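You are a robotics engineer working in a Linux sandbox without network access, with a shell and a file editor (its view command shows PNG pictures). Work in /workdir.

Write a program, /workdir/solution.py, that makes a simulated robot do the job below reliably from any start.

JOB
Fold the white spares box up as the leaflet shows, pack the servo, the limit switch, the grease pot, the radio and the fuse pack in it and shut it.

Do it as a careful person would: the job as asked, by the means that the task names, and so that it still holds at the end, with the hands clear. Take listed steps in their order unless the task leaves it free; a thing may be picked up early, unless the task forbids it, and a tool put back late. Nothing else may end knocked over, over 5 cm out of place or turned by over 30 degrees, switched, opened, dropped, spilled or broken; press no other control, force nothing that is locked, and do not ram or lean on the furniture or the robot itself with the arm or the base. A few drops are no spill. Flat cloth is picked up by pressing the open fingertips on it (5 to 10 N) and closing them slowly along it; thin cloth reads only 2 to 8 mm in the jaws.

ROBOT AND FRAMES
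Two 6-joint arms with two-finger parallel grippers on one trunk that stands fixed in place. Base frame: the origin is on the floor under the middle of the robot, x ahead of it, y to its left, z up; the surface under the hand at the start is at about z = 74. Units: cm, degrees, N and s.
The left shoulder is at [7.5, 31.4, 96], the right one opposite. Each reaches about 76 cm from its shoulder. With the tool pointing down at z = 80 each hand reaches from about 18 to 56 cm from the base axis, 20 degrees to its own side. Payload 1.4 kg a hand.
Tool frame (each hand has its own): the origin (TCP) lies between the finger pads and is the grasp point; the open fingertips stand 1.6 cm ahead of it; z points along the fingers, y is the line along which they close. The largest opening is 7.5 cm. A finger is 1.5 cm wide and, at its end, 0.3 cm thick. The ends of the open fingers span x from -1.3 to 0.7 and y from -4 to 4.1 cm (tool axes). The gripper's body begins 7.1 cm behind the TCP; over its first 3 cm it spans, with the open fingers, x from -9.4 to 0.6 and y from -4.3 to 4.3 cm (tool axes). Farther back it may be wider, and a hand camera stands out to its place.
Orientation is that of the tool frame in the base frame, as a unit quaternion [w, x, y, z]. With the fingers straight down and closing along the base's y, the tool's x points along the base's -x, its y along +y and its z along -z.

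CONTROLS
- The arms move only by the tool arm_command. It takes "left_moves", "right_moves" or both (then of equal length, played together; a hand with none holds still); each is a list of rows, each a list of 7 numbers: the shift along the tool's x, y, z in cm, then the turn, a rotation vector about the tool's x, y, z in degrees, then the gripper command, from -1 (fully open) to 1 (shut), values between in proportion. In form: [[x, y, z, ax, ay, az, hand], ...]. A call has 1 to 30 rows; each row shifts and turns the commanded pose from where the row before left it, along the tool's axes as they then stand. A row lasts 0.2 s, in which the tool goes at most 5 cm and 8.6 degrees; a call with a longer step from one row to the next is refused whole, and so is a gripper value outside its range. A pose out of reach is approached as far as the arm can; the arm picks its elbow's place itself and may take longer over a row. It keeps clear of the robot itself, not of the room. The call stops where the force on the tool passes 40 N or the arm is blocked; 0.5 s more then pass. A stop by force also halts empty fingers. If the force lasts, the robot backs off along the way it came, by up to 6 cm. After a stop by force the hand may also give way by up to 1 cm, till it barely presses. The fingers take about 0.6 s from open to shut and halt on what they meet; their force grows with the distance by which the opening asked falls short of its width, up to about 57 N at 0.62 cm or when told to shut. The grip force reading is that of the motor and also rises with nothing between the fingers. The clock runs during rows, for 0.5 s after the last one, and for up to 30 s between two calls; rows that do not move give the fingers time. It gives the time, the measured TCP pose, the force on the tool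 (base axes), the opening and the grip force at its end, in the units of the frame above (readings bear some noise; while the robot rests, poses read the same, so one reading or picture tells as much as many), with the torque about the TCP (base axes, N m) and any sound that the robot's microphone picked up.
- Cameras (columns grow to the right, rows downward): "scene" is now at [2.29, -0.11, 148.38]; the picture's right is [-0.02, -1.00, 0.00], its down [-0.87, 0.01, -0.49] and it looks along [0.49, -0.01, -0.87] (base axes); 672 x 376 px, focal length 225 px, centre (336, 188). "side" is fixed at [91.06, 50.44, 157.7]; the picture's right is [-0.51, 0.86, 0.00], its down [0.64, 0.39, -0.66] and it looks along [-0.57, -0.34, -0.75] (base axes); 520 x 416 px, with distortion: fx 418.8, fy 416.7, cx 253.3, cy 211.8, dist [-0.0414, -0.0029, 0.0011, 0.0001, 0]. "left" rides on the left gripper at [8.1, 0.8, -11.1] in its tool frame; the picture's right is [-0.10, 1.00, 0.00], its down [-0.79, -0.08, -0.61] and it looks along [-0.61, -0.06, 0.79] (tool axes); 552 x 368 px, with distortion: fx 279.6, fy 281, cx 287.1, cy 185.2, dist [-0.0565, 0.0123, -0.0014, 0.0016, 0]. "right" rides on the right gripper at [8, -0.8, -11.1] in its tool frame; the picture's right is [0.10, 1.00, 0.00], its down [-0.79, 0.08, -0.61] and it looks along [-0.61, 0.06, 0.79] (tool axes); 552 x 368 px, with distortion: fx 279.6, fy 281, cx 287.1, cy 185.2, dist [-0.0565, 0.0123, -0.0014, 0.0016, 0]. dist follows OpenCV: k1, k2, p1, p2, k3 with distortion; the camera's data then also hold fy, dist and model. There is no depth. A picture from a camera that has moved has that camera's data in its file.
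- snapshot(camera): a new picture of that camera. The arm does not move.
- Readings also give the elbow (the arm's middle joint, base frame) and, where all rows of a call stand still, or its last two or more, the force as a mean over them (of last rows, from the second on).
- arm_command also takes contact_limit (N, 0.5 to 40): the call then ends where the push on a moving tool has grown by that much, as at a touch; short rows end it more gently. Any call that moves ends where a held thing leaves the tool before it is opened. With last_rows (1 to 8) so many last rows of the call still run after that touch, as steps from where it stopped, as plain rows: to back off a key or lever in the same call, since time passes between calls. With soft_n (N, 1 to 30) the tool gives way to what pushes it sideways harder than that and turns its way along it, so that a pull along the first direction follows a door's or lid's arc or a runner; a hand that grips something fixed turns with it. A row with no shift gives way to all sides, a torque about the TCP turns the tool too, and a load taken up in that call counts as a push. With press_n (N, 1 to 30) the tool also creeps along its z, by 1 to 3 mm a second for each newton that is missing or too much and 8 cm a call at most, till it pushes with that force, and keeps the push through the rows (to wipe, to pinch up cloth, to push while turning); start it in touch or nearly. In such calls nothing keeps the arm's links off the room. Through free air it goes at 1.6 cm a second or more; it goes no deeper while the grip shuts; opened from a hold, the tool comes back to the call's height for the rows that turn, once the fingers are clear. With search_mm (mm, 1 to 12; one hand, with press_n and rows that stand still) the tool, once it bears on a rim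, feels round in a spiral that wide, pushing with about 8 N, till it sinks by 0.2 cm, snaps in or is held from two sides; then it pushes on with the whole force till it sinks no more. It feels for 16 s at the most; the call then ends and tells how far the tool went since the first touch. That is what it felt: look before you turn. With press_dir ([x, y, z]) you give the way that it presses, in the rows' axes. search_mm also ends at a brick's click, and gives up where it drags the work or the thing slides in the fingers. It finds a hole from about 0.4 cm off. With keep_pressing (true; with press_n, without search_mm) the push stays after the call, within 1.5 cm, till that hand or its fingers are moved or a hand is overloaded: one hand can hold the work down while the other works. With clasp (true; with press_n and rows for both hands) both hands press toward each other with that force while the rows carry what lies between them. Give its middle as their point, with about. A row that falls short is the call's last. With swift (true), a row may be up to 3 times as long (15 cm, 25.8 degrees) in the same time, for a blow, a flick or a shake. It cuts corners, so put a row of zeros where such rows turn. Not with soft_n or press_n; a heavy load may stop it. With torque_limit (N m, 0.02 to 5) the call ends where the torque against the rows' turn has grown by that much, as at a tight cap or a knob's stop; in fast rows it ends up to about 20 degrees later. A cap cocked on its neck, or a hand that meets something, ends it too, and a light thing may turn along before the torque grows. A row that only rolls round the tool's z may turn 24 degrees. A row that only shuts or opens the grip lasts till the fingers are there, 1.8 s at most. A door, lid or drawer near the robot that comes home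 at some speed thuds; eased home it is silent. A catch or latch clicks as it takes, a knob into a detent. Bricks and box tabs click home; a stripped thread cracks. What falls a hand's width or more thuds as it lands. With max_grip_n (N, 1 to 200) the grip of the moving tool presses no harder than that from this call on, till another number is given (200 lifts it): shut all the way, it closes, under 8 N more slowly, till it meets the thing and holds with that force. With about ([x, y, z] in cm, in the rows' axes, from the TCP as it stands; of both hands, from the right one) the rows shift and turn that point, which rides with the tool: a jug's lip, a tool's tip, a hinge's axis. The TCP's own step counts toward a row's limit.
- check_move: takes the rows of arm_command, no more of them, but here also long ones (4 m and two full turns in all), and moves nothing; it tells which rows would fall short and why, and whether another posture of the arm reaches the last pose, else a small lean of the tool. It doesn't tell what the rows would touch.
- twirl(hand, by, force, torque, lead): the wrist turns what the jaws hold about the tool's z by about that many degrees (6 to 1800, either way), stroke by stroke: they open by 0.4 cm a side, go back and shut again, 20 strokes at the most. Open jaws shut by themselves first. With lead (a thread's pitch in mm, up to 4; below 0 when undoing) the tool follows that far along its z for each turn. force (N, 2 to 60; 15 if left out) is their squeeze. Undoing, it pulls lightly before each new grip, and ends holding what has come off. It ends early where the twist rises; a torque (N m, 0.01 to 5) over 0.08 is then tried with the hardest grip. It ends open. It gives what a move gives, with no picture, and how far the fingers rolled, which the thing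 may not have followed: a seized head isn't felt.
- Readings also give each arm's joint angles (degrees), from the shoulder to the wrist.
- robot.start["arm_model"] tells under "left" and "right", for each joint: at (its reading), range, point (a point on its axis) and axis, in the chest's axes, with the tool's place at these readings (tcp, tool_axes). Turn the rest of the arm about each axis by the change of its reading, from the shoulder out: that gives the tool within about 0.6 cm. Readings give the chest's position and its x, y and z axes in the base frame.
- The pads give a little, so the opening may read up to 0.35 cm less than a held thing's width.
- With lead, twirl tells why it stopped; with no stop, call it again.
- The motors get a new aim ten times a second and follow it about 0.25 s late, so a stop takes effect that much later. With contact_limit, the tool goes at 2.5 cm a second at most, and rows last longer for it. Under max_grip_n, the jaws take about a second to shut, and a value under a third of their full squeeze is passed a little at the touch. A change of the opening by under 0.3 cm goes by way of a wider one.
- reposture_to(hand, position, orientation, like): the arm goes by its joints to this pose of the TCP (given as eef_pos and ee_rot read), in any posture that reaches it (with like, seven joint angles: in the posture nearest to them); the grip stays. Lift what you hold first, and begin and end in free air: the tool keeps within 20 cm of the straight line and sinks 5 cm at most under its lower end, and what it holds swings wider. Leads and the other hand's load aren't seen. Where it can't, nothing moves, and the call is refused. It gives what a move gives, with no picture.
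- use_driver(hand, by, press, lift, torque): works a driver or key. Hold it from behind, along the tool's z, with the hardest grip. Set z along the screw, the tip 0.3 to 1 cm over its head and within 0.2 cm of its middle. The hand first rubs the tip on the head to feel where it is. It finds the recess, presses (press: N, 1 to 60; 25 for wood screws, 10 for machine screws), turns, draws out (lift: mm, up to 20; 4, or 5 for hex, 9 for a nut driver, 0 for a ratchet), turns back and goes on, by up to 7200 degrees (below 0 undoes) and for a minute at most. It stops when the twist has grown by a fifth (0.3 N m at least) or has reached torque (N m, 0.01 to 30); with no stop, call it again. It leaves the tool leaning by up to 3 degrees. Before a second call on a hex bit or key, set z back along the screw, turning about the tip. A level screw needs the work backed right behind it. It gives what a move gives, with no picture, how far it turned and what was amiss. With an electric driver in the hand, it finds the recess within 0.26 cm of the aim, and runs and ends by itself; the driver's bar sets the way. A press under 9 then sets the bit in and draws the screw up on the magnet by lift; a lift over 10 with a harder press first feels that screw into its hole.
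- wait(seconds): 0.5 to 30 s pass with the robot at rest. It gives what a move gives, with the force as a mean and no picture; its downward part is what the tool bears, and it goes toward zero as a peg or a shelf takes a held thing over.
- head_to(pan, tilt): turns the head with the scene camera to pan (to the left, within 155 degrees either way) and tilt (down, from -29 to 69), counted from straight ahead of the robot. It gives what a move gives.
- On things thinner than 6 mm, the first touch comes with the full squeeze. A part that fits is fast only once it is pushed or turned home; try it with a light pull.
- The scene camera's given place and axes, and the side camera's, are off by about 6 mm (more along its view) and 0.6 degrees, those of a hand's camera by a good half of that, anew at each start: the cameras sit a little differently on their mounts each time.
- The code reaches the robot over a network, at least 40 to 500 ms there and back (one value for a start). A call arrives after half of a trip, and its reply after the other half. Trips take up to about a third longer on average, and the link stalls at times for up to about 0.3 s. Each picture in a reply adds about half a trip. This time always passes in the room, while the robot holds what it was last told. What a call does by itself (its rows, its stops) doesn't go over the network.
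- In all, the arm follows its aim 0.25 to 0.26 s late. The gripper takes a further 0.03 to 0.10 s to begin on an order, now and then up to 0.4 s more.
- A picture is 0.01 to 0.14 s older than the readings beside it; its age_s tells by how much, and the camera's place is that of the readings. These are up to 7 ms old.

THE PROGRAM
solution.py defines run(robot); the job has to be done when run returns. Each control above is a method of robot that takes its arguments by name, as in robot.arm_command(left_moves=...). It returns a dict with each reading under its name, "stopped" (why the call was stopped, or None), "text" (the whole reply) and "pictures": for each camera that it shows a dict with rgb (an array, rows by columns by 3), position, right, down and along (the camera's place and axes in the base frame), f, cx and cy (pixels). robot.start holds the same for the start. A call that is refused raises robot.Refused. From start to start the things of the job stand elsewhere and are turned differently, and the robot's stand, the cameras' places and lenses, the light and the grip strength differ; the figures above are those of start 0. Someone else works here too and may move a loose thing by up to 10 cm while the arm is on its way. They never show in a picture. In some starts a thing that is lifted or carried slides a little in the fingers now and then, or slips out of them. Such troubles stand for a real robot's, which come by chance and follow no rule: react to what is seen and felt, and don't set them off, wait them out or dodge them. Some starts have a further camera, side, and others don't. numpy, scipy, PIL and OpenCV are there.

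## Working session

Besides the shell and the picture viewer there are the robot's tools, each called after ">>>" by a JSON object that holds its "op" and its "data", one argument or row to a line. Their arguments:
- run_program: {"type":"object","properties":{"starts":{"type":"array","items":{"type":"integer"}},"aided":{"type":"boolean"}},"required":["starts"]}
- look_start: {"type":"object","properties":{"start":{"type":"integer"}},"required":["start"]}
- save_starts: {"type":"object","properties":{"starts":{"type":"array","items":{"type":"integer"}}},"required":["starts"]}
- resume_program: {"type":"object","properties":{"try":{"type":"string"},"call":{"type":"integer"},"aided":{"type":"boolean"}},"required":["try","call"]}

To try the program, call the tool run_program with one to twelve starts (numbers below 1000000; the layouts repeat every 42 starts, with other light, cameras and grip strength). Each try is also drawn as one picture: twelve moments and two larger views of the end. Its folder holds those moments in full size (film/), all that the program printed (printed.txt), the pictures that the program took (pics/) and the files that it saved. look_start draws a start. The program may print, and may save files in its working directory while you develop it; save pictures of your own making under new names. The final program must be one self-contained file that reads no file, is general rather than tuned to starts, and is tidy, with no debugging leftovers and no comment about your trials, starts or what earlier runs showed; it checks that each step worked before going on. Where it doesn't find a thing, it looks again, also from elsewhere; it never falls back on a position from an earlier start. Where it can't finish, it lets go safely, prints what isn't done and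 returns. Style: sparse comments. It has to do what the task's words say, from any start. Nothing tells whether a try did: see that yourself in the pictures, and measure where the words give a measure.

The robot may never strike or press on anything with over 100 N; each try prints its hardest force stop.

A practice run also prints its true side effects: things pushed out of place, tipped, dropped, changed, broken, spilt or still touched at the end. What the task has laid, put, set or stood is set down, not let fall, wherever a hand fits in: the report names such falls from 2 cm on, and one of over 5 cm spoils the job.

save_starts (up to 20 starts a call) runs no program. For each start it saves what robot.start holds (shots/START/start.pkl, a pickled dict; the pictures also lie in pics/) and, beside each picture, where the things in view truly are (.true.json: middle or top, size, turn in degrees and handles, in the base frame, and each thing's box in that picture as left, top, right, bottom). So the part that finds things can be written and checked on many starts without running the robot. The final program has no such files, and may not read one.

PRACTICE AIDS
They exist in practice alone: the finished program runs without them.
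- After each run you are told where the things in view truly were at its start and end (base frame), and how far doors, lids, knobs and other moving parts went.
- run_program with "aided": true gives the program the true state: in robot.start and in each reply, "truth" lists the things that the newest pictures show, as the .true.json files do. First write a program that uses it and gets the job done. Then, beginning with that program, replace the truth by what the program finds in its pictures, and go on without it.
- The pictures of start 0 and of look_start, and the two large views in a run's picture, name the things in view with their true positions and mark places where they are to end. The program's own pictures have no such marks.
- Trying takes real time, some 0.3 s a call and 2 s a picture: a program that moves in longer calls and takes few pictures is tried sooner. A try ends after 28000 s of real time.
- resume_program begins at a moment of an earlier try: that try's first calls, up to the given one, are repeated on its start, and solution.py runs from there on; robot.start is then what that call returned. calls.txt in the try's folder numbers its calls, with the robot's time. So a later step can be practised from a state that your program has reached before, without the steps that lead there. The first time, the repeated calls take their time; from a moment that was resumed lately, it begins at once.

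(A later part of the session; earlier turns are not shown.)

```bash
cd /workdir && cat src/model.py && cat src/track.py && cat exp/full.py && cat exp/h.py && cat sm
```

```text
CARD = 0.28
WALL = 4.92
SIDES = {'+': 1, '-': -1}


def both(points):
    return points + [(-u, v) for u, v in points[::-1]]


def blank_panels():
    """For each panel of the flat blank: its parent, the middle of its crease, the way outward and its outline.

    The box frame lies on the table under the middle of the floor, with v toward the lid and u across.
    """
    panels = {
        'floor': (None, (0, 0), (0, 1), both([(8.65, -9.15), (8.65, 9.15)])),
        'front': ('floor', (0, -9.15), (0, -1), both([(8.65, -9.15), (8.65, -14.07)])),
        'roll': ('front', (0, -14.07), (0, -1), both([(8.3, -14.07), (8.3, -14.75)])),
        'inner': ('roll', (0, -14.75), (0, -1),
                  both([(8.3, -14.75), (8.3, -19.3), (6.5, -19.3), (6.3, -19.6), (3.1, -19.6), (2.9, -19.3)])),
        'back': ('floor', (0, 9.15), (0, 1), both([(8.65, 9.15), (8.65, 14.04)])),
        'lid': ('back', (0, 14.04), (0, 1), both([(8.2, 14.04), (8.2, 31.35)])),
        'flap': ('lid', (0, 31.35), (0, 1), both([(7.8, 31.35), (6.7, 35.4)]))}
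    for c, s in SIDES.items():
        for name, parent, crease, out, outline in (
                ('side', 'floor', (8.65, 0), (1, 0), [(8.65, -8.8), (13.57, -8.8), (13.57, 8.8), (8.65, 8.8)]),
                ('front ear', 'side' + c, (11.1, -8.8), (0, -1),
                 [(8.9, -8.8), (13.3, -8.8), (13.3, -12.8), (12.3, -14.7), (8.9, -14.7)]),
                ('back ear', 'side' + c, (11.1, 8.8), (0, 1),
                 [(8.9, 8.8), (13.3, 8.8), (13.3, 12.5), (12.3, 14.4), (8.9, 14.4)]),
                ('wing', 'lid', (8.2, 23), (1, 0),
                 [(8.2, 14.65), (9.4, 15.15), (10.6, 16.3), (11.6, 17.7), (12.4, 19.2), (12.4, 29.2), (8.2, 30.65)])):
            panels[name + c] = (parent, (s * crease[0], crease[1]), (s * out[0], out[1]),
                                [(s * u, v) for u, v in outline])
    return panels


PANELS = blank_panels()
NAMES = list(PANELS)
HINGES = [name for name in NAMES if name not in ('floor', 'inner')]
SLOTS = [[(s * 2.85, -8.62), (s * 6.55, -8.62), (s * 6.55, -8.17), (s * 2.85, -8.17)] for s in (1, -1)]


def panel_poses(angles):
    """Where each panel's flat coordinates lie in the box frame. The roll-over's two creases share its angle."""
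    poses = {'floor': np.eye(4)}
    for name in NAMES[1:]:
        parent, crease, (a, b), _ = PANELS[name]
        angle = angles.get('roll', 0) / 2 if name in ('roll', 'inner') else angles.get(name, 0)
        poses[name] = poses[parent] @ turn_about(vec(*crease, CARD / 2), vec(b, -a, 0) * angle)
    return np.array([poses[n] for n in NAMES])


def family(name):
    return [name] + [m for n in NAMES if PANELS[n][0] == name for m in family(n)]


def rim_points(step=0.45):
    """Points along all outlines: panel, place, way outward and the panel beyond (-1 at a cut edge)."""
    outlines = [np.array(PANELS[n][3], np.float32) for n in NAMES]
    found = []
    for i, outline, hole in [(i, o, False) for i, o in enumerate(outlines)] + [(0, np.float32(s), True) for s in SLOTS]:
        for a, b in zip(outline, np.roll(outline, -1, 0)):
            length = np.linalg.norm(b - a)
            if length < 0.8:
                continue
            out = vec(b[1] - a[1], a[0] - b[0]) / length
            if (cv2.pointPolygonTest(outline, tuple(map(float, (a + b) / 2 + 0.05 * out)), False) > 0) != hole:
                out = -out
            n = max(1, int(length / step))
            for s in (np.arange(n) + 0.5) / n:
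                p = a + s * (b - a)
                beyond = [j for j, o in enumerate(outlines)
                          if j != i and cv2.pointPolygonTest(o, tuple(map(float, p + 0.05 * out)), False) > 0]
                found.append((i, (*p, CARD / 2), (*out, 0), beyond[0] if beyond else -1))
    return [np.array(column) for column in zip(*found)]


RIM_PANEL, RIM_PLACE, RIM_OUT, RIM_BEYOND = rim_points()
HULLS = [cv2.convexHull(np.array(PANELS[n][3], np.float32), clockwise=False)[:, 0].astype(float) for n in NAMES]


def footprint(angles):
    """Points along the outlines of all panels, in the box frame."""
    T = panel_poses(angles)[RIM_PANEL[::3]]
    return np.einsum('nij,nj->ni', T[:, :3, :3], RIM_PLACE[::3]) + T[:, :3, 3]


def hidden(points, owner, eye, poses):
    """Which points of the box frame some panel hides from the eye."""
    result = np.zeros(len(points), bool)
    for i, (T, hull) in enumerate(zip(poses, HULLS)):
        P, E = apply(inv(T), points), apply(inv(T), eye)
        a, b = P[:, 2] - CARD / 2, E[2] - CARD / 2
        crosses = (a * b < 0) & (owner != i)
        if crosses.any():
            X = P[crosses, :2] + (E[:2] - P[crosses, :2]) * (a / (a - b + 1e-12))[crosses, None]
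            along = np.roll(hull, -1, 0) - hull
            along /= np.linalg.norm(along, axis=1)[:, None]
            D = X[:, None] - hull
            result[crosses] |= (along[:, 0] * D[..., 1] - along[:, 1] * D[..., 0] > -0.15).all(1)
    return result


def hinge_frame(name, angles=None):
    """A frame on a panel's crease, fixed to its parent: x is the way outward when flat, z the parent's inner side."""
    parent, crease, (a, b), _ = PANELS[name]
    return panel_poses(angles or {})[NAMES.index(parent)] @ planar(*crease, bearing(b, a)) @ shift(0.34 * (name == 'roll'), 0, 0)


def panel_length(name):
    _, crease, out, outline = PANELS[name]
    return 4.89 if name == 'roll' else float(((np.array(outline) - crease) @ out).max())


class View:
    """A picture, prepared for laying the box's outline on it. doubt is that of its pose, in degrees and cm."""

    def __init__(self, picture, doubt):
        self.picture, self.doubt = picture, doubt
        rgb = picture.rgb.astype(np.float32)
        grey = 0.5 * rgb.min(2) + 0.5 * rgb.mean(2)
        self.grey = cv2.GaussianBlur(grey, (0, 0), 0.7) / max(np.percentile(grey, 98), 60)
        dark = cv2.morphologyEx((self.grey < 0.36).astype(np.uint8), cv2.MORPH_OPEN, np.ones((9, 9)))
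        self.covered = cv2.dilate(dark, np.ones((5, 5))).astype(np.float32)
        for ball in picture.balls:
            depth = apply(inv(picture.T), ball[:3])[2]
            if depth > 12:
                centre = np.clip(picture.project(ball[:3]), -2000, 2000).astype(int)
                cv2.circle(self.covered, tuple(map(int, centre)), int(picture.K[0, 0] * ball[3] / depth), 1.0, -1)

    def features(self, C, angles, among=None):
        return Features(self, C, angles, among)


class Features:
    """The rim points that should show from the camera pose C (box frame), and how they lie in the picture."""

    def __init__(self, view, C, angles, among):
        self.view, picture = view, view.picture
        poses = panel_poses(angles)
        eye = C[:3, 3]
        height = np.einsum('ni,ni->n', eye - poses[:, :3, 3], poses[:, :3, 2]) - CARD / 2
        face = np.sign(height)
        T = poses[RIM_PANEL]
        sight = eye - np.einsum('nij,nj->ni', T[:, :3, :3], RIM_PLACE) - T[:, :3, 3]
        far = np.linalg.norm(sight, axis=1)
        out = np.einsum('nij,nj->ni', T[:, :3, :3], RIM_OUT)
        grazed = np.abs(height[RIM_PANEL]) < 0.1 * far
        shaded = face[RIM_PANEL] * T[:, 2, 2] < 0.6
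        flute = (grazed | shaded) & (RIM_BEYOND < 0) & ((out * sight).sum(1) > 0.4 * far)
        place = RIM_PLACE + np.outer(face[RIM_PANEL] * ~flute, (0, 0, CARD / 2))
        X = np.einsum('nij,nj->ni', T[:, :3, :3], place) + T[:, :3, 3]
        fold = np.einsum('ni,ni->n', T[:, :3, 2], poses[RIM_BEYOND][:, :3, 2])
        edge = (RIM_BEYOND < 0) | (face[RIM_PANEL] != face[RIM_BEYOND]) & (fold < 0.8)
        line = ~edge & (fold > 0.97) & (RIM_BEYOND > RIM_PANEL) & (face[RIM_PANEL] > 0)
        keep = ((edge | line) & ~grazed | flute) & (apply(inv(C), X)[:, 2] > 0.45 * far)
        if among is not None:
            keep &= np.isin(RIM_PANEL, [NAMES.index(n) for n in among])
        uv = picture.project(X, C)
        h, w = view.grey.shape
        k = np.flatnonzero(keep & (uv > 3).all(1) & (uv < (w - 4, h - 4)).all(1))
        k = k[~hidden(X[k], RIM_PANEL[k], eye, poses)]
        self.panel, self.place, self.X, self.uv, self.line = RIM_PANEL[k], place[k], X[k], uv[k], line[k]
        self.flute, self.shaded, self.scale = flute[k], shaded[k], picture.K[0, 0] / far[k]
        t = picture.project(self.X + 0.05 * np.cross(out[k], T[k, :3, 2]), C) - self.uv
        n = np.c_[-t[:, 1], t[:, 0]] / (np.linalg.norm(t, axis=1)[:, None] + 1e-9)
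        self.normal = n * np.where(((picture.project(self.X + 0.05 * out[k], C) - self.uv) * n).sum(1) < 0, -1, 1)[:, None]

    def response(self, offsets):
        """How much each point looks like its edge or crease, at offsets along the normal; nan where covered."""
        if len(self.uv) == 0:
            return np.zeros((0, len(offsets)))

        def sample(image, Q, outside):
            return cv2.remap(image, Q.astype(np.float32), None, cv2.INTER_LINEAR, borderValue=outside)

        Q = self.uv[:, None] + offsets[None, :, None] * self.normal[:, None]
        step = np.select([self.line, self.flute], [np.clip(0.35 * self.scale, 1.5, 6), 0.14 * self.scale + 1.2], 1.3)
        inner, middle, outer = (sample(self.view.grey, Q + s * (self.normal * step[:, None])[:, None], np.nan) for s in (-1, 0, 1))
        e = np.select([self.line[:, None], self.flute[:, None], self.shaded[:, None]],
                      [3 * (np.minimum(inner, outer) - middle), 0.8 * (inner + outer - 2 * middle), np.abs(inner - outer)],
                      inner - outer)
        bright = np.where((self.flute | self.shaded)[:, None], np.maximum(inner, outer), inner) > 0.42
        return np.where(sample(self.view.covered, Q, 1.0) > 0, np.nan, np.where(bright, e, 0))

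    def evidence(self, slack=2.0):
        e = self.response(np.linspace(-slack, slack, 5))
        return float((np.clip(e[~np.isnan(e).any(1)].max(1) / 0.12, 0, 1) - 0.35).sum()) if len(e) else 0.0

    def match(self, reach):
        """Keeps the points that have an edge within reach pixels, and notes where it is."""
        offsets = np.arange(-reach, reach + 0.1, 0.5)
        e = self.response(offsets)
        seen = ~np.isnan(e[:, len(offsets) // 2])
        self.expected = np.bincount(self.panel[seen & ~self.line], minlength=len(NAMES))
        e = np.nan_to_num(e)
        j = (np.minimum(e, 0.4) * (1 - 0.5 * np.abs(offsets) / reach)).argmax(1)
        for _ in range(3):
            j = np.clip(j, 1, len(offsets) - 2)
            around = np.take_along_axis(e, j[:, None] + np.arange(-1, 2), 1)
            middle, j = j, j + around.argmax(1) - 1
        bend = np.minimum(around[:, 0] + around[:, 2] - 2 * around[:, 1], -1e-6)
        offset = offsets[middle] + 0.5 * np.clip((around[:, 0] - around[:, 2]) / (2 * bend), -1, 1)
        ok = seen & (around[:, 1] > 0.05) & (j == middle)
        self.goal = (self.uv + offset[:, None] * self.normal)[ok]
        self.weight = (np.clip(around[:, 1] / 0.2, 0.3, 1) * np.where(self.line, 0.5, 1))[ok]
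        self.panel, self.place, self.normal, self.line = self.panel[ok], self.place[ok], self.normal[ok], self.line[ok]
        return self

    def misses(self, C, poses):
        T = poses[self.panel]
        X = np.einsum('nij,nj->ni', T[:, :3, :3], self.place) + T[:, :3, 3]
        return ((self.view.picture.project(X, C) - self.goal) * self.normal).sum(1)


class Fit:
    """The box laid on some views: its pose B, its hinge angles, and how well they agree.

    doubts gives, for the hinges that may change, by how many degrees; slide the same in cm for the box.
    """

    def __init__(self, views, B, angles, doubts=None, slide=2.0, reaches=(8, 5, 3, 3), among=None):
        self.views, free = views, list(doubts or {})
        sigma = np.r_[0.3, 0.3, 3 * slide, slide, slide, 0.05, [doubts[n] for n in free],
                      np.repeat([d for v in views for d in v.doubt], 3)]

        def state(x):
            cameras = [v.picture.T @ nudge(e) for v, e in zip(views, x[6 + len(free):].reshape(-1, 6))]
            return B @ nudge(x), {**angles, **{n: angles[n] + d for n, d in zip(free, x[6:])}}, cameras

        def misses(x):
            B1, angles1, cameras = state(x)
            poses = panel_poses(angles1)
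            return np.concatenate([f.misses(inv(B1) @ C, poses) for f, C in zip(found, cameras)] + [2 * x / sigma])

        x = np.zeros(len(sigma))
        for reach in reaches:
            B1, angles1, cameras = state(x)
            found = [v.features(inv(B1) @ C, angles1, among).match(reach) for v, C in zip(views, cameras)]
            weight = np.concatenate([f.weight for f in found])
            n = len(weight)
            r = r0 = misses(x)
            J = np.array([(misses(x + 0.01 * d) - r0) / 0.01 for d in np.eye(len(x))]).T
            for width in np.geomspace(reach, max(0.25 * reach, 0.8), 5):
                w = np.r_[weight / (1 + (r[:n] / width) ** 2) ** 2, np.ones(len(x))]
                H = J.T @ (J * w[:, None])
                step = -np.linalg.solve(H, J.T @ (w * r0))
                r = r0 + J @ step
            x = x + step
        self.B, self.angles, self.cameras = state(x)
        self.covariance = 4 * np.linalg.inv(H)
        self.spread = dict(zip(free, np.sqrt(np.diag(self.covariance))[6:]))
        good = (np.abs(r[:n]) < 1.3) & ~np.concatenate([f.line for f in found])
        self.good = np.bincount(np.concatenate([f.panel for f in found])[good], minlength=len(NAMES))
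        self.expected = sum(f.expected for f in found)
        self.merit = self.good.sum() - 0.35 * self.expected.sum()

    def share(self, names=NAMES, least=30):
        k = [NAMES.index(n) for n in names]
        return self.good[k].sum() / max(self.expected[k].sum(), least)

    def worth(self, changed):
        """The merit, with what the moved panels leave unexplained counted more heavily."""
        k = [NAMES.index(n) for n in NAMES if any(n in family(name) for name in changed)]
        return self.merit - 0.6 * (self.expected - self.good)[k].sum()


def best_offsets(views, B, angles, moves, steps, among=None, count=3):
    """Tries every sum of three small moves of the box, each times its steps; returns the best poses."""
    grid = np.stack(np.meshgrid(*steps, indexing='ij'), -1)
    total = np.zeros(grid.shape[:3])
    for view in views:
        f = view.features(inv(B) @ view.picture.T, angles, among)
        if len(f.uv) < 8:
            continue
        J = np.array([((view.picture.project(apply(m(0.1) @ B, f.X)) - f.uv) * f.normal).sum(1) / 0.1 for m in moves])
        reach = int(min(np.abs(J).T.dot([np.abs(s).max() for s in steps]).max(), 120)) + 2
        e = np.nan_to_num(f.response(np.arange(-reach, reach + 1.0)))
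        e = ndimage.maximum_filter1d(np.clip(e / 0.2, 0, 1), 5, axis=1) * np.where(f.line, 0.3, 1)[:, None]
        for i, layer in enumerate(grid):
            at = np.clip(np.rint(layer @ J).astype(int) + reach, 0, 2 * reach)
            total[i] += e[np.arange(len(e)), at].sum(-1)
    peaks = sorted(map(tuple, np.argwhere(total == ndimage.maximum_filter(total, 5))), key=lambda p: -total[p])
    return [moves[0](grid[p][0]) @ moves[1](grid[p][1]) @ moves[2](grid[p][2]) @ B for p in peaks[:count]]


def slid_poses(views, B, angles, cm, degrees, among):
    moves = [lambda d: shift(d, 0, 0), lambda d: shift(0, d, 0), lambda d: turn_about(B[:3, 3], (0, 0, d))]
    steps = np.linspace(-cm, cm, 21)
    return best_offsets(views, B, angles, moves, [steps, steps, np.linspace(-degrees, degrees, 15)], among)


def likely_angles(views, B, angles, ranges, count=4):
    """The sets of angles that the views bear out best, within the ranges of a hinge or of two in a row."""
    among = family(next(iter(ranges)))
    steps = [np.arange(low, high + 1, 2.0 if len(ranges) == 1 else 5.0) for low, high in ranges.values()]
    tried = [{**angles, **dict(zip(ranges, values))} for values in itertools.product(*steps)]
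    merit = [sum(v.features(inv(B) @ v.picture.T, a, among).evidence(1 + len(ranges)) for v in views) for a in tried]
    merit = ndimage.gaussian_filter(np.reshape(merit, [len(s) for s in steps]), 0.7 / len(ranges))
    peaks = np.flatnonzero(merit == ndimage.maximum_filter(merit, 3))
    return [tried[i] for i in peaks[np.argsort(-merit.ravel()[peaks])][:count]]
_eat=Spy.eat
def _eat2(s,r):
    old={n:(s.T[n][0] if n=='box' else s.T[n]['centre']) for n in ITEMS+['box'] if n in s.T}
    _eat(s,r)
    for n,p in old.items():
        q=s.T[n][0] if n=='box' else s.T[n]['centre']
        d=np.linalg.norm(np.subtract(p,q))
        if d>2.5 and s.__dict__.get('doing') not in (n,'slide'): print('   MOVED',s.calls,n,p,q)
Spy.eat=_eat2
def _wrap(name,f):
    g=getattr(Job,name)
    def h(j,*a,**k):
        f(j,*a,**k); return g(j,*a,**k)
    setattr(Job,name,h)
def _w(j,*names,frame=None,doing=None): j.watch=names; j.frame=frame; j.robot.doing=doing
def _sweep(j,way,most):
    n=way.touches[0]; _w(j,*((n,) if n!='roll' else ('top','inner')),frame=way.H)
    print(f'[{j.robot.calls}] sweep {n} {way.arm.hand} at {way.angle:.0f} side {way.side} pitch {way.pitch} top {way.top} spot {way.H[:2,3]}')
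_wrap('sweep',_sweep)
_wrap('slide_box',lambda j,g:(_w(j,doing='slide'),print(f'[{j.robot.calls}] slide to ({g[0,3]:.1f},{g[1,3]:.1f},{yaw_of(g):.0f})')))
_wrap('fold_ear',lambda j,n,w,h:(_w(j,n,'side'+n[-1]),print(f'[{j.robot.calls}] ear {n} {w.arm.hand}')))
_wrap('lift_front',lambda j,w,h:(_w(j,'front','top','inner','front ear+','front ear-',frame=hinge_frame('front')),print(f'[{j.robot.calls}] lift front')))
_wrap('tuck_roll',lambda j,w,h:(_w(j,'front','top','inner','front ear+','front ear-',frame=hinge_frame('front')),print(f'[{j.robot.calls}] tuck')))
_wrap('seat_top',lambda j,w:(_w(j,'front','top','inner'),print(f'[{j.robot.calls}] seat')))
_wrap('grasp',lambda j,n,p:(_w(j,doing=n),print(f'[{j.robot.calls}] grasp {n} {p.arm.hand} {p.kind}')))
for _n in ('hoist','raise_back','tuck_flap'):
    _wrap(_n,lambda j,*a,_n=_n:(_w(j,'top','back','lid','flap','wing+','wing-'),print(f'[{j.robot.calls}] {_n}')))
_look3=Bench.look
def _look4(j,*a,**k):
    f=_look3(j,*a,**k); save(j,str(j.robot.calls),True); return f
Bench.look=_look4
RESUME=None; UNTIL=8
def run(robot):
    global _t0
    if RESUME:
        def far(r): return sum(apart(a['read'],reading(robot.start,a['hand']))[0] for a in pickle.load(open(f'/workdir/runs/{r[0]}/ck_{r[1]}.pkl','rb'))[1])
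        r=min(RESUME,key=far); print('resume',r,far(r),time.strftime('%H:%M:%S'))
        j=restore(Job,robot,f'runs/{r[0]}/ck_{r[1]}.pkl',r[1])
        for a in j.arms: a.update(j.robot.last)
        globals().get('before',lambda j:None)(j)
    else: j=Job(Spy(robot)); j.stage=0
    try:
        for text,stage in j.stages()[j.stage:UNTIL]:
            stage(); j.stage+=1; print('==== DONE',j.stage,text,j.robot.calls,time.strftime('%H:%M'),'cpu',round(time.process_time())); save(j,str(j.robot.calls),True)
            if j.stage==1: report(j,'survey'); print('edge',j.edge,{n:(P[:2,3],truly(j,n)[:28]) for n,P in j.loose.items()})
    except (Trouble,robot.Refused) as e:
        print('STOP',e); snap(j,'scene','left','right')
        try: j.give_up()
        except Trouble as e: print('STOP2',e)


import pickle, json, time, os
np.set_printoptions(precision=2, suppress=True, linewidth=200)
SHORT={'lid flap':'flap','back wall':'back','front wall':'front','inner wall':'inner','wall top':'top','left side':'side-','right side':'side+','left back ear':'back ear-','right back ear':'back ear+','left front ear':'front ear-','right front ear':'front ear+','left lid wing':'wing-','right lid wing':'wing+','lid':'lid'}
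_log=open('log.txt','w')
_t0=time.time()
def print(*a):
    _log.write(' '.join(str(x) for x in a).replace('np.float64','')+'\n'); _log.flush()
class Spy:
    def __init__(s,robot): s._r=robot; s.start=robot.start; s.Refused=robot.Refused; s.calls=0; s.T={}; s.last=robot.start; s.eat(robot.start)
    def eat(s,r):
        s.last=r; s.fresh=set(); s.time=r.get('time',getattr(s,'__dict__').get('time',0))
        for t in r.get('truth') or []:
            n=t['name']
            if n=='white spares box': s.T['box']=(t['centre'],t['yaw'],t['tilt']); s.fresh.add('box')
            elif n.startswith('white spares box ') and 'now' in t: s.T[SHORT[n[17:]]]=t['now']; s.fresh.add(SHORT[n[17:]])
            else: s.T[n]=t
        if 'top' in s.T and 'inner' in s.T:
            s.T['roll']=s.T['top']+s.T['inner']
            if {'top','inner'}&s.fresh: s.fresh.add('roll')
    def __getattr__(s,n):
        f=getattr(s._r,n)
        def call(**k):
            r=f(**k); s.calls+=1; s.eat(r)
            if n=='arm_command':
                short=[l for l in r['text'].split('\n') if l.startswith(('left hand','right hand'))]
                odd=[l for l in r['text'].split('\n') if 'sound' in l.lower() or 'click' in l.lower() or 'thud' in l.lower() or 'heard' in l.lower()]
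                if odd: print('   ♪',s.calls,odd)
                if r['stopped'] or short: print('   !!',s.calls,str(r['stopped'])[:110],short and short[0][:200])
            return r
        return call
def _note(self,arm):
    return ','.join(f"{self.robot.T.get(n,-99):.0f}" for n in self.watch)+f"/{arm.squeeze:.0f}/{arm.width:.2f}/{arm.force[2]:.0f}"
Bench.note=_note; Bench.watch=()
def tv(j,*names): return ','.join(f"{j.robot.T.get(n,-99):.0f}"+('' if n in j.robot.fresh else '?') for n in names or j.watch)
def report(j,tag='',fit=None):
    T=j.robot.T; s=f"[{j.robot.calls} {time.time()-_t0:.0f}r] {tag} B=({j.B[0,3]:.1f},{j.B[1,3]:.1f},{yaw_of(j.B):.1f})"
    if 'box' in T: s+=f" true({T['box'][0][0]},{T['box'][0][1]},{T['box'][1]:.0f}"+(f" z{T['box'][0][2]} tilt{T['box'][2]})" if T['box'][2] else ')')
    s+=' '+' '.join(f"{n}={a:.0f}/{tv(j,n)}" for n,a in j.angles.items() if abs(a)>2 or abs(T.get(n,0))>2)
    print(s+(f' share {fit.share():.2f}' if fit else ''))
def save(j,tag,quiet=False):
    d={k:v for k,v in j.__dict__.items() if k not in('robot','arms')}
    pickle.dump((d,[{**a.__dict__,'chain':a.chain.__dict__} for a in j.arms],j.robot.T),open(f'ck_{tag}.pkl','wb')); quiet or print('checkpoint',tag,'call',j.robot.calls)
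def restore(cls,robot,path,calls=0):
    d,arms,T=pickle.load(open('/workdir/'+path,'rb')); j=cls.__new__(cls); j.heard=''; j.__dict__.update(d); j.robot=Spy(robot); j.robot.calls=calls; j.arms=[]
    for a in arms: x=Arm.__new__(Arm); x.load=np.zeros(2); x.unsure=True; x.__dict__.update(a); x.chain=Chain.__new__(Chain); x.chain.__dict__.update(a['chain']); j.arms.append(x)
    j.robot.T={**T,**j.robot.T}; return j
def snap(j,*cams):
    for c in cams: j.robot.snapshot(camera=c)
ITEMS=['servo','limit switch','grease pot','radio','fuse pack']
def cheat(j):
    j.loose={n:planar(*j.robot.T[n]['centre'][:2],j.robot.T[n]['yaw'],TABLE) for n in ITEMS if n in j.robot.T}; j.claim_space()
    for a in j.arms: a.busy=False
def _seen(j,views,changed,slide):
    pickle.dump(dict(views=[(v.picture.__dict__,v.doubt) for v in views],B=j.B,angles=j.angles,changed=changed,slide=slide,T=dict(j.robot.T),fresh=set(j.robot.fresh)),open(f'look_{j.robot.calls:03d}.pkl','wb'))
Bench.seen=_seen
class Stop(Exception): pass
def check(j,tag,fit):
    report(j,tag,fit); T=j.robot.T
    bad=[n for n,a in j.angles.items() if n in j.robot.fresh and abs(a-T[n])>9]
    if bad or fit.share()<0.5: raise Stop(str(bad))
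def guarded(f):
    def run(robot):
        try: f(robot)
        except (Stop,Trouble) as e: print('STOP',type(e).__name__,e)
    return run

def sync(j):
    """after a resume: take the state from the truth"""
    for a in j.arms:
        a.update(j.robot.last); d=apart(a.aim,a.read); print('aim-read',a.hand,np.array(d))
        if d[0]>1.5 or d[1]>3: a.start_afresh()
    fresh=set()
    for c in ('scene','left','right'): j.robot.snapshot(camera=c); fresh|=j.robot.fresh
    T=j.robot.T; j.angles={n:float(T.get(n,0)) if n in fresh else j.angles.get(n,0.0) for n in HINGES}
    j.B=planar(T['box'][0][0]-0.9,T['box'][0][1],T['box'][1],TABLE)
    j.look(slide=2.5)
_look=Bench.look
def _look2(j,*a,**k):
    f=_look(j,*a,**k); report(j,'look '+' '.join(x.hand for x in a)+' '+','.join(k.get('changed') or ()),f); return f
Bench.look=_look2

KNOWN=('time','left_','right_','chest','head pan','left joints','right joints')
def sounds(j): return [l for l in j.robot.last['text'].split('\n') if not l.startswith(KNOWN)]
import sys
_trace=open('trace.txt','w')
_take=Rig.take
def _take2(j,reply):
    before=[a.read for a in j.arms]; widths=[a.width for a in j.arms]
    _take(j,reply)
    f=sys._getframe(1); names=[]
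    while f and len(names)<2:
        if f.f_code.co_name not in ('play','go','jaws','<lambda>','run'): names.append(f.f_code.co_name)
        f=f.f_back
    s=f"{j.robot.calls} {'<'.join(names)[:22]:22s} {tv(j)}"
    for a,b,w in zip(j.arms,before,widths):
        if apart(a.read,b)[0]>0.02 or abs(a.width-w)>0.02 or abs(a.force[2])>7:
            F=getattr(j,'frame',None); F=(j.B if j.B is not None else np.eye(4))@(np.eye(4) if F is None else F)
            p=apply(inv(F)@a.now,TIP); e=p-apply(inv(F)@a.goal,TIP)
            s+=f" |{a.hand[0]} p{p[0]:.1f},{p[1]:.1f},{p[2]:.2f} e{e[0]:.1f},{e[1]:.1f},{e[2]:.1f} w{a.width:.2f} g{a.squeeze:.0f} F"+','.join(f'{x:.0f}' for x in a.force@F[:3,:3])
    _trace.write(s+(' STOP' if reply.get('stopped') else '')+' '+(reply.get('heard') or '')+'\n'); _trace.flush()
    return reply
Rig.take=_take2

def truly(j,n):
    t=j.robot.T.get(n)
    if not t: return ''
    p=apply(inv(j.B),t['centre']); return f"true {t['centre']} yaw {t['yaw']} tilt {t.get('tilt')} box({p[0]:.1f},{p[1]:.1f})"
_close=Packer.close_look
def _close2(j,arm,name,P):
    m,Q=sight_part(j.picture(arm),name,P[:3,3],12,0.15)
    print(f"[{j.robot.calls}] close {arm.hand} {name} merit {m:.2f} ({Q[0,3]:.1f},{Q[1,3]:.1f},{yaw_of(Q):.0f}) exp ({P[0,3]:.1f},{P[1,3]:.1f},{yaw_of(P):.0f})",truly(j,name))
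    return Q if m>0.55 else None
Packer.close_look=_close2
#!/usr/bin/env python3
"""compact view of logs: ./sm 072 [starts...]"""
import sys,glob,re
pre=sys.argv[1]; ds=sorted(glob.glob(f'/workdir/runs/{pre}*'),key=lambda d:int(d.split('start')[1]))
if len(sys.argv)>2: ds=[d for d in ds if d.split('start')[1] in sys.argv[2:]]
AB=lambda n:n.replace('front ear','fe').replace('back ear','be').replace('side','s').replace('wing','w')
for d in ds:
    out=[]; lastw=None
    for l in open(d+'/log.txt'):
        l=l.rstrip()
        m=re.match(r'\[(\d+)\] sweep (\S+) (\w)\w+ at (\S+) side (\S+) pitch (\S+)',l)
        if m:
            if lastw!=m[2]: out.append(f'[{m[1]}]{AB(m[2])}:')
            lastw=m[2]; out.append(f'{m[3]}{m[6] if m[6]!="0" else ""}'); continue
        m=re.match(r'\[(\d+) \d+r\] look (?:left|right)? ?(.*?) ?B=\((.*?)\)(.*) share (\S+)',l)
        if m:
            ang=dict(re.findall(r'((?:front|back) ear[+-]|[a-z]+[+-]?)=(\S+)',m[4]))
            s=','.join(ang.get(n,'0') for n in m[2].split(',') if n)
            s=re.sub(r'(-?\d+)/(-?\d+)(\??)',lambda k:k[0] if abs(int(k[1])-int(k[2]))>5 and not k[3] else k[1],s)
            if float(m[5])<0.7: s+=f'(sh{m[5]})'
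            if s: out.append('→'+s)
            continue
        m=re.match(r'\[(\d+)\] slide to \((.*)\)',l)
        if m: out.append(f'>({m[2]})'); continue
        m=re.match(r'\[(\d+)\] (.*)',l)
        if m:
            t=m[2]
            if t.startswith('close'):
                k=re.search(r'merit (\S+)',t); out.append('m'+k[1]); continue
            lastw=None; out.append(f'[{m[1]}]'+AB(t).replace(' left','L').replace(' right','R').replace('ear ','')); continue
        if l.startswith('===='): out.append('|'+l.split()[2]+'|'); continue
        m=re.match(r'\s+!! (\d+) (.*)',l)
        if m:
            t=m[2]; k='lost' if 'held thing' in t else 'FORCE' if 'force on' in t else 'reach' if 'out of reach' in t else t[:70]
            if k!='lost': out.append(f'!{m[1]}{k}')
            continue
        m=re.match(r'\s+♪ (\d+) (.*)',l)
        if m: out.append('♪'+re.sub(r"heard: |[\[\]']",'',m[2])[:24]); continue
        if l.startswith(('STOP','   MOVED','REFUSED','NOTE')): out.append(l.strip()[:110])
    p=open(d+'/printed.txt').read().strip().split('\n')
    if any('Traceback' in x for x in p): out.append('CRASH '+p[-1][:80])
    print(d.split('/')[-1][4:]+':',' '.join(out).replace(' →','→'))
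```

```bash
cd /workdir && cat plansim.py && cat pl.py && ./sm 078 61 66 && grep -h "^edge" runs/078_start61/log.txt runs/078_start66/log.txt | cut -c1-600
```

```text
exec(open('/workdir/pl.py').read())
import json,copy
base=load('runs/064_start13/ck_packed.pkl',Job)
for a in base.arms: c=a.chain; c.straight=c.square[2]-np.angle((c.plane[1]-c.plane[0])/(c.plane[2]-c.plane[1]),deg=True)
def things(f):
    d=json.load(open(f)); return d if isinstance(d,list) else d['things']
for s in map(int,sys.argv[1:]):
    T={}
    for cam in ('scene','left','right','side'):
        f=f'/workdir/shots/{s}/pics/000_{cam}.true.json'
        if os.path.exists(f): T.update({t['name']:t for t in things(f)})
    j=copy.copy(base); b=T['white spares box']; j.B=planar(*b['centre'][:2],b['yaw'],TABLE); j.packed={}; j.angles={n:0.0 for n in HINGES}
    j.loose={n:planar(*T[n]['centre'][:2],T[n]['yaw'],TABLE) for n in PARTS if n in T}
    st=pickle.load(open(f'/workdir/shots/{s}/start.pkl','rb')); j.edge=table_edge(Picture(st['pictures']['scene']),j.B); j.edge={9:32,19:28,35:27,22:22}.get(s,j.edge); j.claim_space()
    out=[f'{s} B({j.B[0,3]:.0f},{j.B[1,3]:.0f},{yaw_of(j.B):.0f}) e{j.edge:.0f}']; t0=time.time()
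    def slide(goal): out.append(f'>({goal[0,3]:.0f},{goal[1,3]:.0f},{yaw_of(goal):.0f})'); j.B=goal
    j.slide_box=slide
    j.look=lambda *a,**k:None
    for n in 'hold_down release seat_top park take'.split(): setattr(j,n,lambda *a,**k:None)
    class Rb:
        def wait(s,**k): pass
    j.robot=Rb()
    def sweep(way,most):
        n=way.touches[0]; a=j.angles[n]; j.angles[n]=17 if a<8 else 55 if a<40 else min(0.62*most-7,80 if 'side' in n else 99); a<8 and out.append(n[0]+n[-1]+way.arm.hand[0])
    j.sweep=sweep
    def ear(n,w,h): j.angles[n]=0.62*EARS[n]-7; out.append(n[0]+'e'+n[-1]+w.arm.hand[0])
    j.fold_ear=ear
    j.lift_front=lambda w,h:(j.angles.update(front=41,roll=64),out.append('lift'))
    def tuck(w,h): j.angles.update({'front':90,'roll':180,'side+':89,'side-':89,'front ear+':90,'front ear-':90}); out.append('tuck'); return True
    j.tuck_roll=tuck
    j.hoist=lambda w:(setattr(j,'nxt',11),out.append('hoist'),j.angles.update(back=11))
    j.raise_back=lambda w:(out.append('raise'),j.angles.update(back=40))
    try:
        j.fold_sides(); j.fold_ears(); j.fold_front(); j.fold_lid(); j.loose={}; j.fold_back()
        j.choose(closing_ways(j.back_arm(),j.angles),guiding_ways(j.front_arm(),j.angles))
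    except Trouble as e: out.append('TROUBLE '+str(e))
    print(' '.join(out),f'{time.time()-t0:.0f}s',flush=True)
import sys,os
os.chdir('/tmp')
for f in 'base model track scene motion calib bench parts plan folds items lid job'.split():
    if os.path.exists(f'/workdir/src/{f}.py'): exec(compile(open(f'/workdir/src/{f}.py').read(),f,'exec'))
import pickle,time
np.set_printoptions(precision=2, suppress=True, linewidth=200)
def load(path,cls=None):
    cls=cls or Folder
    d,arms,T=pickle.load(open('/workdir/'+path,'rb')); j=cls.__new__(cls); j.__dict__.update(d); j.arms=[]
    for a in arms: x=Arm.__new__(Arm); x.load=np.zeros(2); x.unsure=True; x.__dict__.update(a); x.chain=Chain.__new__(Chain); x.chain.__dict__.update(a['chain']); j.arms.append(x)
    j.T=T
    def slide(goal): print('slide',j.B[:2,3],yaw_of(j.B),'->',goal[:2,3],yaw_of(goal)); j.B=goal
    j.slide_box=slide
    return j
start61: |1| [45]s-: l→8 l→20 l-12→20 l→35 l→56 >(45.6,10.9,4) l→67 l→69 l→69 l24→76 [222]s+: l→14 l→39 l→76 |2| [274]be-L→91 [295]be+L→90 >(46.5,7.2,10) [326]fe-R→82 >(40.6,6.7,-15) ♪thud [355]fe+R→82 |3| >(40.9,6.6,4) [386]roll: l24→9 l24→8 >(39.1,7.0,8) r12→15 l24→23 [476]lift front→31,64 >(36.5,0.9,-8) [510]tuck ♪click, click [552]seat |4| [567]w+: l→24 l→52 l→90 l→99 [642]w-: l→23 l !667FORCE→22 l !678FORCE→28 l→38 l→75 l→96 [743]flap: l→16 l→70 |5| [775]grasp servoR (0, np.True_) m1.28 m1.45 [797]grasp limit switchR (24, np.True_) m1.13 m0.94 [817]grasp grease potL (12, np.True_) m0.01 STOP the grease pot was not found
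start66: |1| [45]s+: r24→5 r24→20 r24→35 r24→73 r24→78 [140]s-: r12→8 r24→29 r24→76 |2| [201]be-L→91 >(44.9,2.3,-29) [231]fe+R→81 >(38.7,5.0,-23) [260]be+L→83 >(46.6,2.2,9) [293]fe-R→82 |3| [313]roll: r24→0 >(38.7,-3.1,-9) ♪thud r12→3/9 >(40.6,-4.9,-13) r→28 [391]lift front→35,61 [414]tuck ♪click, click [461]seat |4| [476]w-: l→14 >(38.4,-4.0,-0) l-12→35 l→69 l→90 l-12→95 [593]w+: l→13 l→37 l→82 l→97 [670]flap: l→13 l→71(sh0.67) |5| [702]grasp servoR (0, np.True_) m0.32 [710]grasp servoR (50, np.True_) m0.47 [717]grasp servoR (50, np.True_) m0.48 [724]grasp servoR (50, np.True_) m0.46 [731]grasp servoR (50, np.True_) m0.48 [738]grasp servoR (50, np.True_) m0.47 [745]grasp servoR (50, np.True_) m0.46 [752]grasp servoR (50, np.True_) m0.46 STOP the servo could not be packed
edge 27.0 {'servo': (array([ 36.45, -18.65]), 'true [36.1, -19.3, 75.0] yaw'), 'limit switch': (array([ 58.95, -12.35]), 'true [58.5, -13.5, 74.9] yaw'), 'grease pot': (array([ 36.15, -10.25]), 'true [35.8, -11.4, 75.2] yaw'), 'radio': (array([30.75, 56.05]), 'true [32.3, 56.2, 75.0] yaw '), 'fuse pack': (array([31.05, 42.85]), 'true [32.1, 42.3, 75.1] yaw ')}
edge 27.5 {'servo': (array([ 32.1 , -18.66]), 'true [32.6, -18.0, 75.0] yaw'), 'limit switch': (array([ 59.1 , -24.96]), 'true [58.7, -23.8, 74.9] yaw'), 'grease pot': (array([ 42.9 , -22.86]), 'true [43.0, -22.0, 75.2] yaw'), 'radio': (array([36.  , 41.94]), 'true [34.8, 42.5, 75.0] yaw '), 'fuse pack': (array([51.9 , 53.34]), 'true [51.3, 54.5, 75.1] yaw ')}
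```

```bash
cd /workdir && ./sm 078 42 43 45 49 62 64 69 73 77 81
```

```text
start42: |1| [45]s+: l→15 l→33 l→62 l→78 [112]s-: l→8 l !137FORCE→8 l-12→21 l12→49 l12 !183FORCE→48 l-12→77 |2| [212]be+L→86 [232]fe-R→83 >(37.4,10.5,6) [263]be-L→91 >(35.6,7.5,0) [295]fe+R→82 |3| [313]roll: l12→11 l12→19 >(36.4,2.0,-8) [362]lift front→31,64 [385]tuck ♪click, click [430]seat |4| [445]w+: l→20 l !472FORCE→44/29 l→38 l !504FORCE→33 l-12→81 l-12→100 [550]w-: l→0 l→7 l→14 l→24 l→49 l→87 l→97 [686]flap: l→16 l→70 |5| [718]grasp servoR (0, np.True_) m1.43 m1.54 [740]grasp limit switchR (0, False) m1.39 m1.36 [760]grasp grease potR (0, True) m1.58 m1.45 [781]grasp radioL (24, np.True_) m1.18 [784]grasp radioL (0, np.True_) m1.43 m1.31 [805]grasp fuse packL (0, np.True_) m1.56 m1.37 |6| [830]seat [842]hoist→9,0 [856]seat [866]raise_back→43,3 |7| [887]tuck_flap→88,92 |8|
start43: |1| [45]s+: r24→17 r24→22 r24→34 r12→68 l→78 [131]s-: l→16 r12→45 r24→76 |2| [190]be-L→90 [210]fe+R→81 >(39.5,3.7,-18) [240]be+L→85 >(43.4,1.0,2) [272]fe-R→81 |3| [291]roll: r12→13 r24→21 [326]lift front→30,66 [352]lift front→36,65 >(40.5,-1.0,-15) [386]tuck ♪click, click [432]seat |4| [447]w+: l→14 l→35 l→84 l→98 [526]w-: l→17 l-12→43 >(40.0,-0.7,1) l→77 l→94 [617]flap: l→13 l→32 l→69 |5| [669]grasp servoR (0, np.True_) m1.43 m1.51 [692]grasp limit switchR (0, np.True_) m1.46→(sh0.69)→(sh0.69) m1.37 [716]grasp grease potR (0, np.True_) m1.45→(sh0.66)→(sh0.69) m1.59 [741]grasp radioL (0, np.True_) m1.39→(sh0.68) m1.23 [763]grasp fuse packL (24, False) m1.46 m1.35 |6| [784]seat [795]hoist→11,-2 [809]seat [818]raise_back→27,20 |7| [838]tuck_flap→97,84 |8|
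start45: |1| [45]s+: r12→7 r12→23 r12→22 r24→27 r→60 r→78 [143]s-: r→15 r12→23 r12→37 r12 !199FORCE→37 r24→70 r24→74 |2| [243]be-L→91 [262]fe+R→78 >(45.3,-7.3,-0) [291]fe-R→82 >(39.5,-1.4,5) [321]be+L→84 |3| [338]roll: r12→8 r12→30 [372]lift front→34,70 >(37.7,-2.5,-7) [406]tuck ♪click, click [449]seat |4| [464]w+: l→13 l→29 l→57 l !518FORCE→57 l→95 [546]w-: l→23 l→26 l→27 l !604FORCE→30 l→67 l→89 l-12 !657FORCE→89 [661]flap: l→18 l→58 |5| [694]grasp servoR (0, np.True_) m1.34 m1.55 [716]grasp limit switchR (33, np.True_) m0.95 m0.58 [741]grasp grease potR (0, np.True_) m1.47 m1.11 [761]grasp radioL (0, np.True_) m1.44 m1.24 [783]grasp fuse packL (12, np.True_) m1.46→(sh0.69) m1.42 |6| [807]seat [817]hoist→10,0 [831]seat [841]raise_back→41,5 |7| [860]tuck_flap→94,88 |8|
start49: |1| [45]s+: l12→15 l24→24 l12→44 l12→77 [113]s-: l→15 l12→43 l12→75 |2| [168]be+L→79 [186]be-R→90 [207]be+L→82 [227]fe-R→82 >(37.6,-1.5,17) [257]fe+R→82 |3| [278]roll: r12→7 r12→32 [312]lift front→46,54 >(38.2,-2.3,-11) [347]tuck ♪click, click [388]seat |4| [404]w+: l→13 l→33 l→79 l !463FORCE→78 l !475FORCE→78 l-12→100 [503]w-: l→11 l→30 l→64 l→92 [581]flap: l→16 l→71 |5| [613]grasp servoR (0, np.True_) m1.24 m1.55 [635]grasp limit switchR (0, False) m1.34 m1.34 [655]grasp grease potR (33, np.True_) m1.16→(sh0.68) m1.38 [676]grasp radioL (0, np.True_) m1.22→(sh0.65)→(sh0.65) m1.23 [697]grasp fuse packL (33, np.True_) m1.17 m1.00 [709]grasp fuse packL (24, False) m1.49→(sh0.66)→(sh0.66) m1.26 |6| [729]seat [741]hoist→10,0 [756]seat [767]raise_back→26,25 |7| [786]tuck_flap→54,47 [826]tuck_flap→59,42 [844]tuck_flap→54,48 [862]tuck_flap !875FORCE→86,9 STOP the lid did not stay shut
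start62: |1| [45]s+: l12→15 l12→45 l12→78 [103]s-: r→17 l12→38 l12→71 l12→73 l12→75 |2| [205]be-R→91 [227]fe-R→82 >(40.3,-8.3,25) >(38.9,-8.1,25) [272]fe+R→80 >(36.9,-2.3,18) [305]be+L→80 |3| [322]roll: r12→13 r12→22 [357]lift front→34,70 >(36.6,-2.6,-5) [392]tuck ♪click, click [436]seat |4| [450]w-: l→-12/26 l→50 l-12 !493FORCE→51 l→58 l→89 [545]w+: l→0 l12→7 >(36.6,-5.0,-4) l→30 l→58 l !637FORCE→58 l-12→97 [665]flap: l→12 l→31 l→69 |5| [713]grasp servoR (0, np.True_) m1.19 m1.22 [735]grasp limit switchR (0, False) m1.41→(sh0.62)→(sh0.59) m1.40 [758]grasp grease potR (-15, np.True_) m1.70→(sh0.68) m1.60 [783]grasp radioL (24, np.True_) m1.26 [787]grasp radioL (0, np.True_) m1.52→(sh0.60)→(sh0.61) m1.34 [808]grasp fuse packL (12, np.True_) m1.53 [810]grasp fuse packL (12, np.True_) m1.05→(sh0.64)→(sh0.67) m1.15 |6| [830]seat [841]hoist→10,-3(sh0.65) [856]seat [865]hoist→3,10(sh0.67) [880]seat [889]raise_back→18,37(sh0.65) |7| [908]tuck_flap→23,69(sh0.59) [947]tuck_flap→25,67(sh0.57) [987]tuck_flap→26,66(sh0.60) [1025]tuck_flap→25,68(sh0.62) STOP the lid did not stay shut
start64: |1| [45]s+: l→13 l→46 l→79 [95]s-: l→7 l→20 l-12→29 l-12→44 r24 !170FORCE→45 l-12→74 |2| [198]be-L→91 [217]be+L→78 [236]be+L→91 >(38.2,6.1,-2) [265]fe+R→82 >(40.3,6.4,8) >(40.3,3.7,11) [303]fe-R→81 |3| [325]roll: r12→4 r12→28 [359]lift front→46,54 >(35.6,5.0,-8) [395]tuck !431reach !440reach ♪click, click !451reach !454reach [457]seat |4| [474]w+: l→10 l→29 l→38 l !536FORCE→84 l !546FORCE→81 l→99 [573]w-: l→14 l→25 l→45 l !642FORCE→53 l→90 l→97 [691]flap: l→18 l→31 l→70 |5| [741]grasp servoR (0, np.True_) m1.21 m1.47 [763]grasp limit switchR (0, False) m1.36 m1.35 [783]grasp grease potR (33, np.True_) m0.96 m1.48 [803]grasp radioL (0, np.True_) m1.44 m1.28 [824]grasp fuse packL (0, np.True_) m1.55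 m1.42 |6| [846]seat [858]hoist→9,0 [872]seat [883]raise_back→36,12 |7| [902]tuck_flap→88,92 |8|
start69: |1| [45]s-: l→16 r24→37 r24→69 r24→70 >(41.4,5.0,-5) l-12→76 [154]s+: l→15 l→29 l→56 l→73 l→77 |2| [239]be-L→91 >(41.4,3.7,-7) [269]be+L→89 [294]fe+R→81 >(43.2,3.8,4) [327]fe-R→100/81 |3| [345]roll: r12→12 >(38.1,1.5,-11) r12→11 >(38.3,2.1,8) r→30 [420]lift front→44,56 >(38.4,-0.9,-10) [456]tuck ♪click, click [504]seat |4| [519]w+: l→22 l→37 l→79 l→97 [592]w-: l→24 l→42 l→81 l→96 [675]flap: l→16 l→60 |5| [706]grasp servoR (0, np.True_) m1.25 m1.48 [727]grasp limit switchR (41, np.True_) m1.07 m0.69 [750]grasp grease potR (0, True) m1.49 m1.34 [771]grasp radioL (33, np.True_) m1.09 m1.19 [796]grasp fuse packL (24, np.True_) m1.42 m1.53 |6| [817]seat [828]hoist→12,-4 [845]seat [855]raise_back→26,25 |7| [874]tuck_flap→98,85 |8|
start73: |1| [45]s+: l→13 l→43 l→76 [96]s-: l→15 l→44 l12→75 |2| [150]be+L→78 [169]fe-R→82 >(46.4,15.0,33) [199]be+L→80 >(48.2,12.0,32) [231]be-R→89 >(40.3,9.0,-22) [260]fe+R→81 |3| [281]roll: l12→12 l12→17 >(42.9,6.0,7) [332]lift front→29,63 [356]lift front→38,63 >(40.7,5.9,-24) [389]tuck ♪click, click [433]seat |4| [450]w-: l→13 l-12→29 l-12→73 >(41.5,6.6,-1) l→96 [538]w+: l→23 l→38 l→82 l→98 [610]flap: l→17 l→29 l→69 |5| [661]grasp servoR (0, np.True_) m1.37 [664]grasp servoR (0, np.True_) m1.39 m1.51 [684]grasp limit switchR (45, False) m1.08 m0.90 [696]grasp limit switchR (24, False) m1.11 m1.30 [716]grasp grease potL (24, np.True_) m1.02→(sh0.67)→(sh0.65) m1.18 [741]grasp radioL (12, np.True_) m1.46 m1.15 [763]grasp fuse packL (12, np.True_) m1.40 m1.42 |6| [785]seat [797]hoist→8,2 [811]seat [823]raise_back→35,11 |7| [843]tuck_flap→87,94 |8|
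start77: |1| [45]s-: l→15 l-12→34 l-12 !89FORCE→35 l→67 >(38.7,13.4,-10) l→71 l→74 [161]s+: l→5 l→20 l→28 l→56 l→73 l→78 |2| [267]be-L→91 [289]be+L→75 [310]be+L→90 >(42.7,16.0,22) [342]fe-R→82 >(34.5,13.2,-16) [373]fe+R→77 |3| [391]roll: l12→9/16 l12→27 >(41.2,13.2,33) [439]lift front→38,61 >(37.0,16.1,-23) [474]tuck ♪click, click [524]seat |4| [540]w+: l→14 l→73 l !585FORCE→73 l12→94 [613]w-: l→10 l24 !637FORCE→10 l !648FORCE→81/12 l12→6 l→24 l !701FORCE→22 >(36.6,12.5,-15) l-12 !725FORCE→30 l-12 !737FORCE→30 l !749FORCE→88/25 [753]flap: l→29/20 l→72 |5| [791]grasp servoR (0, np.True_) m1.31 m1.39 [812]grasp limit switchR (12, False) m1.32 m1.32 [832]grasp grease potR (24, np.True_) m1.32 m1.23 [854]grasp radioL (0, np.True_) m1.37 m1.43 [875]grasp fuse packL (33, False) m1.36 m1.17 |6| [899]seat [911]hoist→0,0 [924]seat [935]hoist→0,0 [948]seat [959]hoist→0,0 [972]seat [983]hoist→0,0 [996]seat [1007]hoist→0,0 STOP the back wall did not come up
start81: |1| [45]s+: r24→17 r24→31 r24→66 r24→79 [113]s-: l→13 r24→29 r24→72 r24→76 |2| [189]be-L→91 >(40.4,9.2,-21) [218]be+L→85 >(40.5,9.3,-24) [251]fe+R→80 >(46.3,6.1,11) [279]fe-R→82 |3| [299]roll: r24→16 >(38.7,0.2,-13) [331]lift front→24,64 [353]lift front→34,67 [376]tuck ♪click, click [423]seat |4| [438]w+: l→19 l→35 l→74 l→96 [513]w-: l→10 l→35 l→73 l !579FORCE→73 >(39.3,0.1,-2) l→95 [617]flap: l→17 l→65 |5| [650]grasp servoR (0, np.True_) m1.40 m1.42 [674]grasp limit switchR (12, False) m1.50 [676]grasp limit switchR (0, False) m1.40 m1.38 [696]grasp grease potR (50, np.True_) m1.27 m1.15 [709]grasp grease potR (33, True) m0.92 m1.45 [730]grasp radioL (12, np.True_) m1.18 m1.29 [753]grasp fuse packL (0, np.True_) m1.55 m0.09 [771]grasp fuse packL (0, np.True_) m1.59→(sh0.69) m1.37 |6| [792]seat [804]hoist→9,-1 [819]seat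 [831]hoist→5,9 [844]seat [855]raise_back→22,33/44 |7| [874]tuck_flap→23,68 [913]tuck_flap→27,63(sh0.46) [949]tuck_flap→81,-0(sh0.48) [983]tuck_flap MOVED 996 servo [43.7, -11.2, 75.3] [44.5, -6.1, 75.3] MOVED 996 limit switch [34.2, -10.6, 75.2] [35.0, -5.5, 75.2] MOVED 996 grease pot [39.5, -6.6, 75.5] [40.3, -1.5, 75.5] MOVED 996 radio [46.2, -7.1, 75.3] [46.9, -1.9, 75.3] MOVED 996 fuse pack [32.9, -5.2, 75.4] [33.6, -0.3, 75.4] MOVED 996 box [39.5, -6.2, 74.1] [40.2, -0.9, 74.1]→32,66(sh0.52) STOP the lid did not stay shut
```

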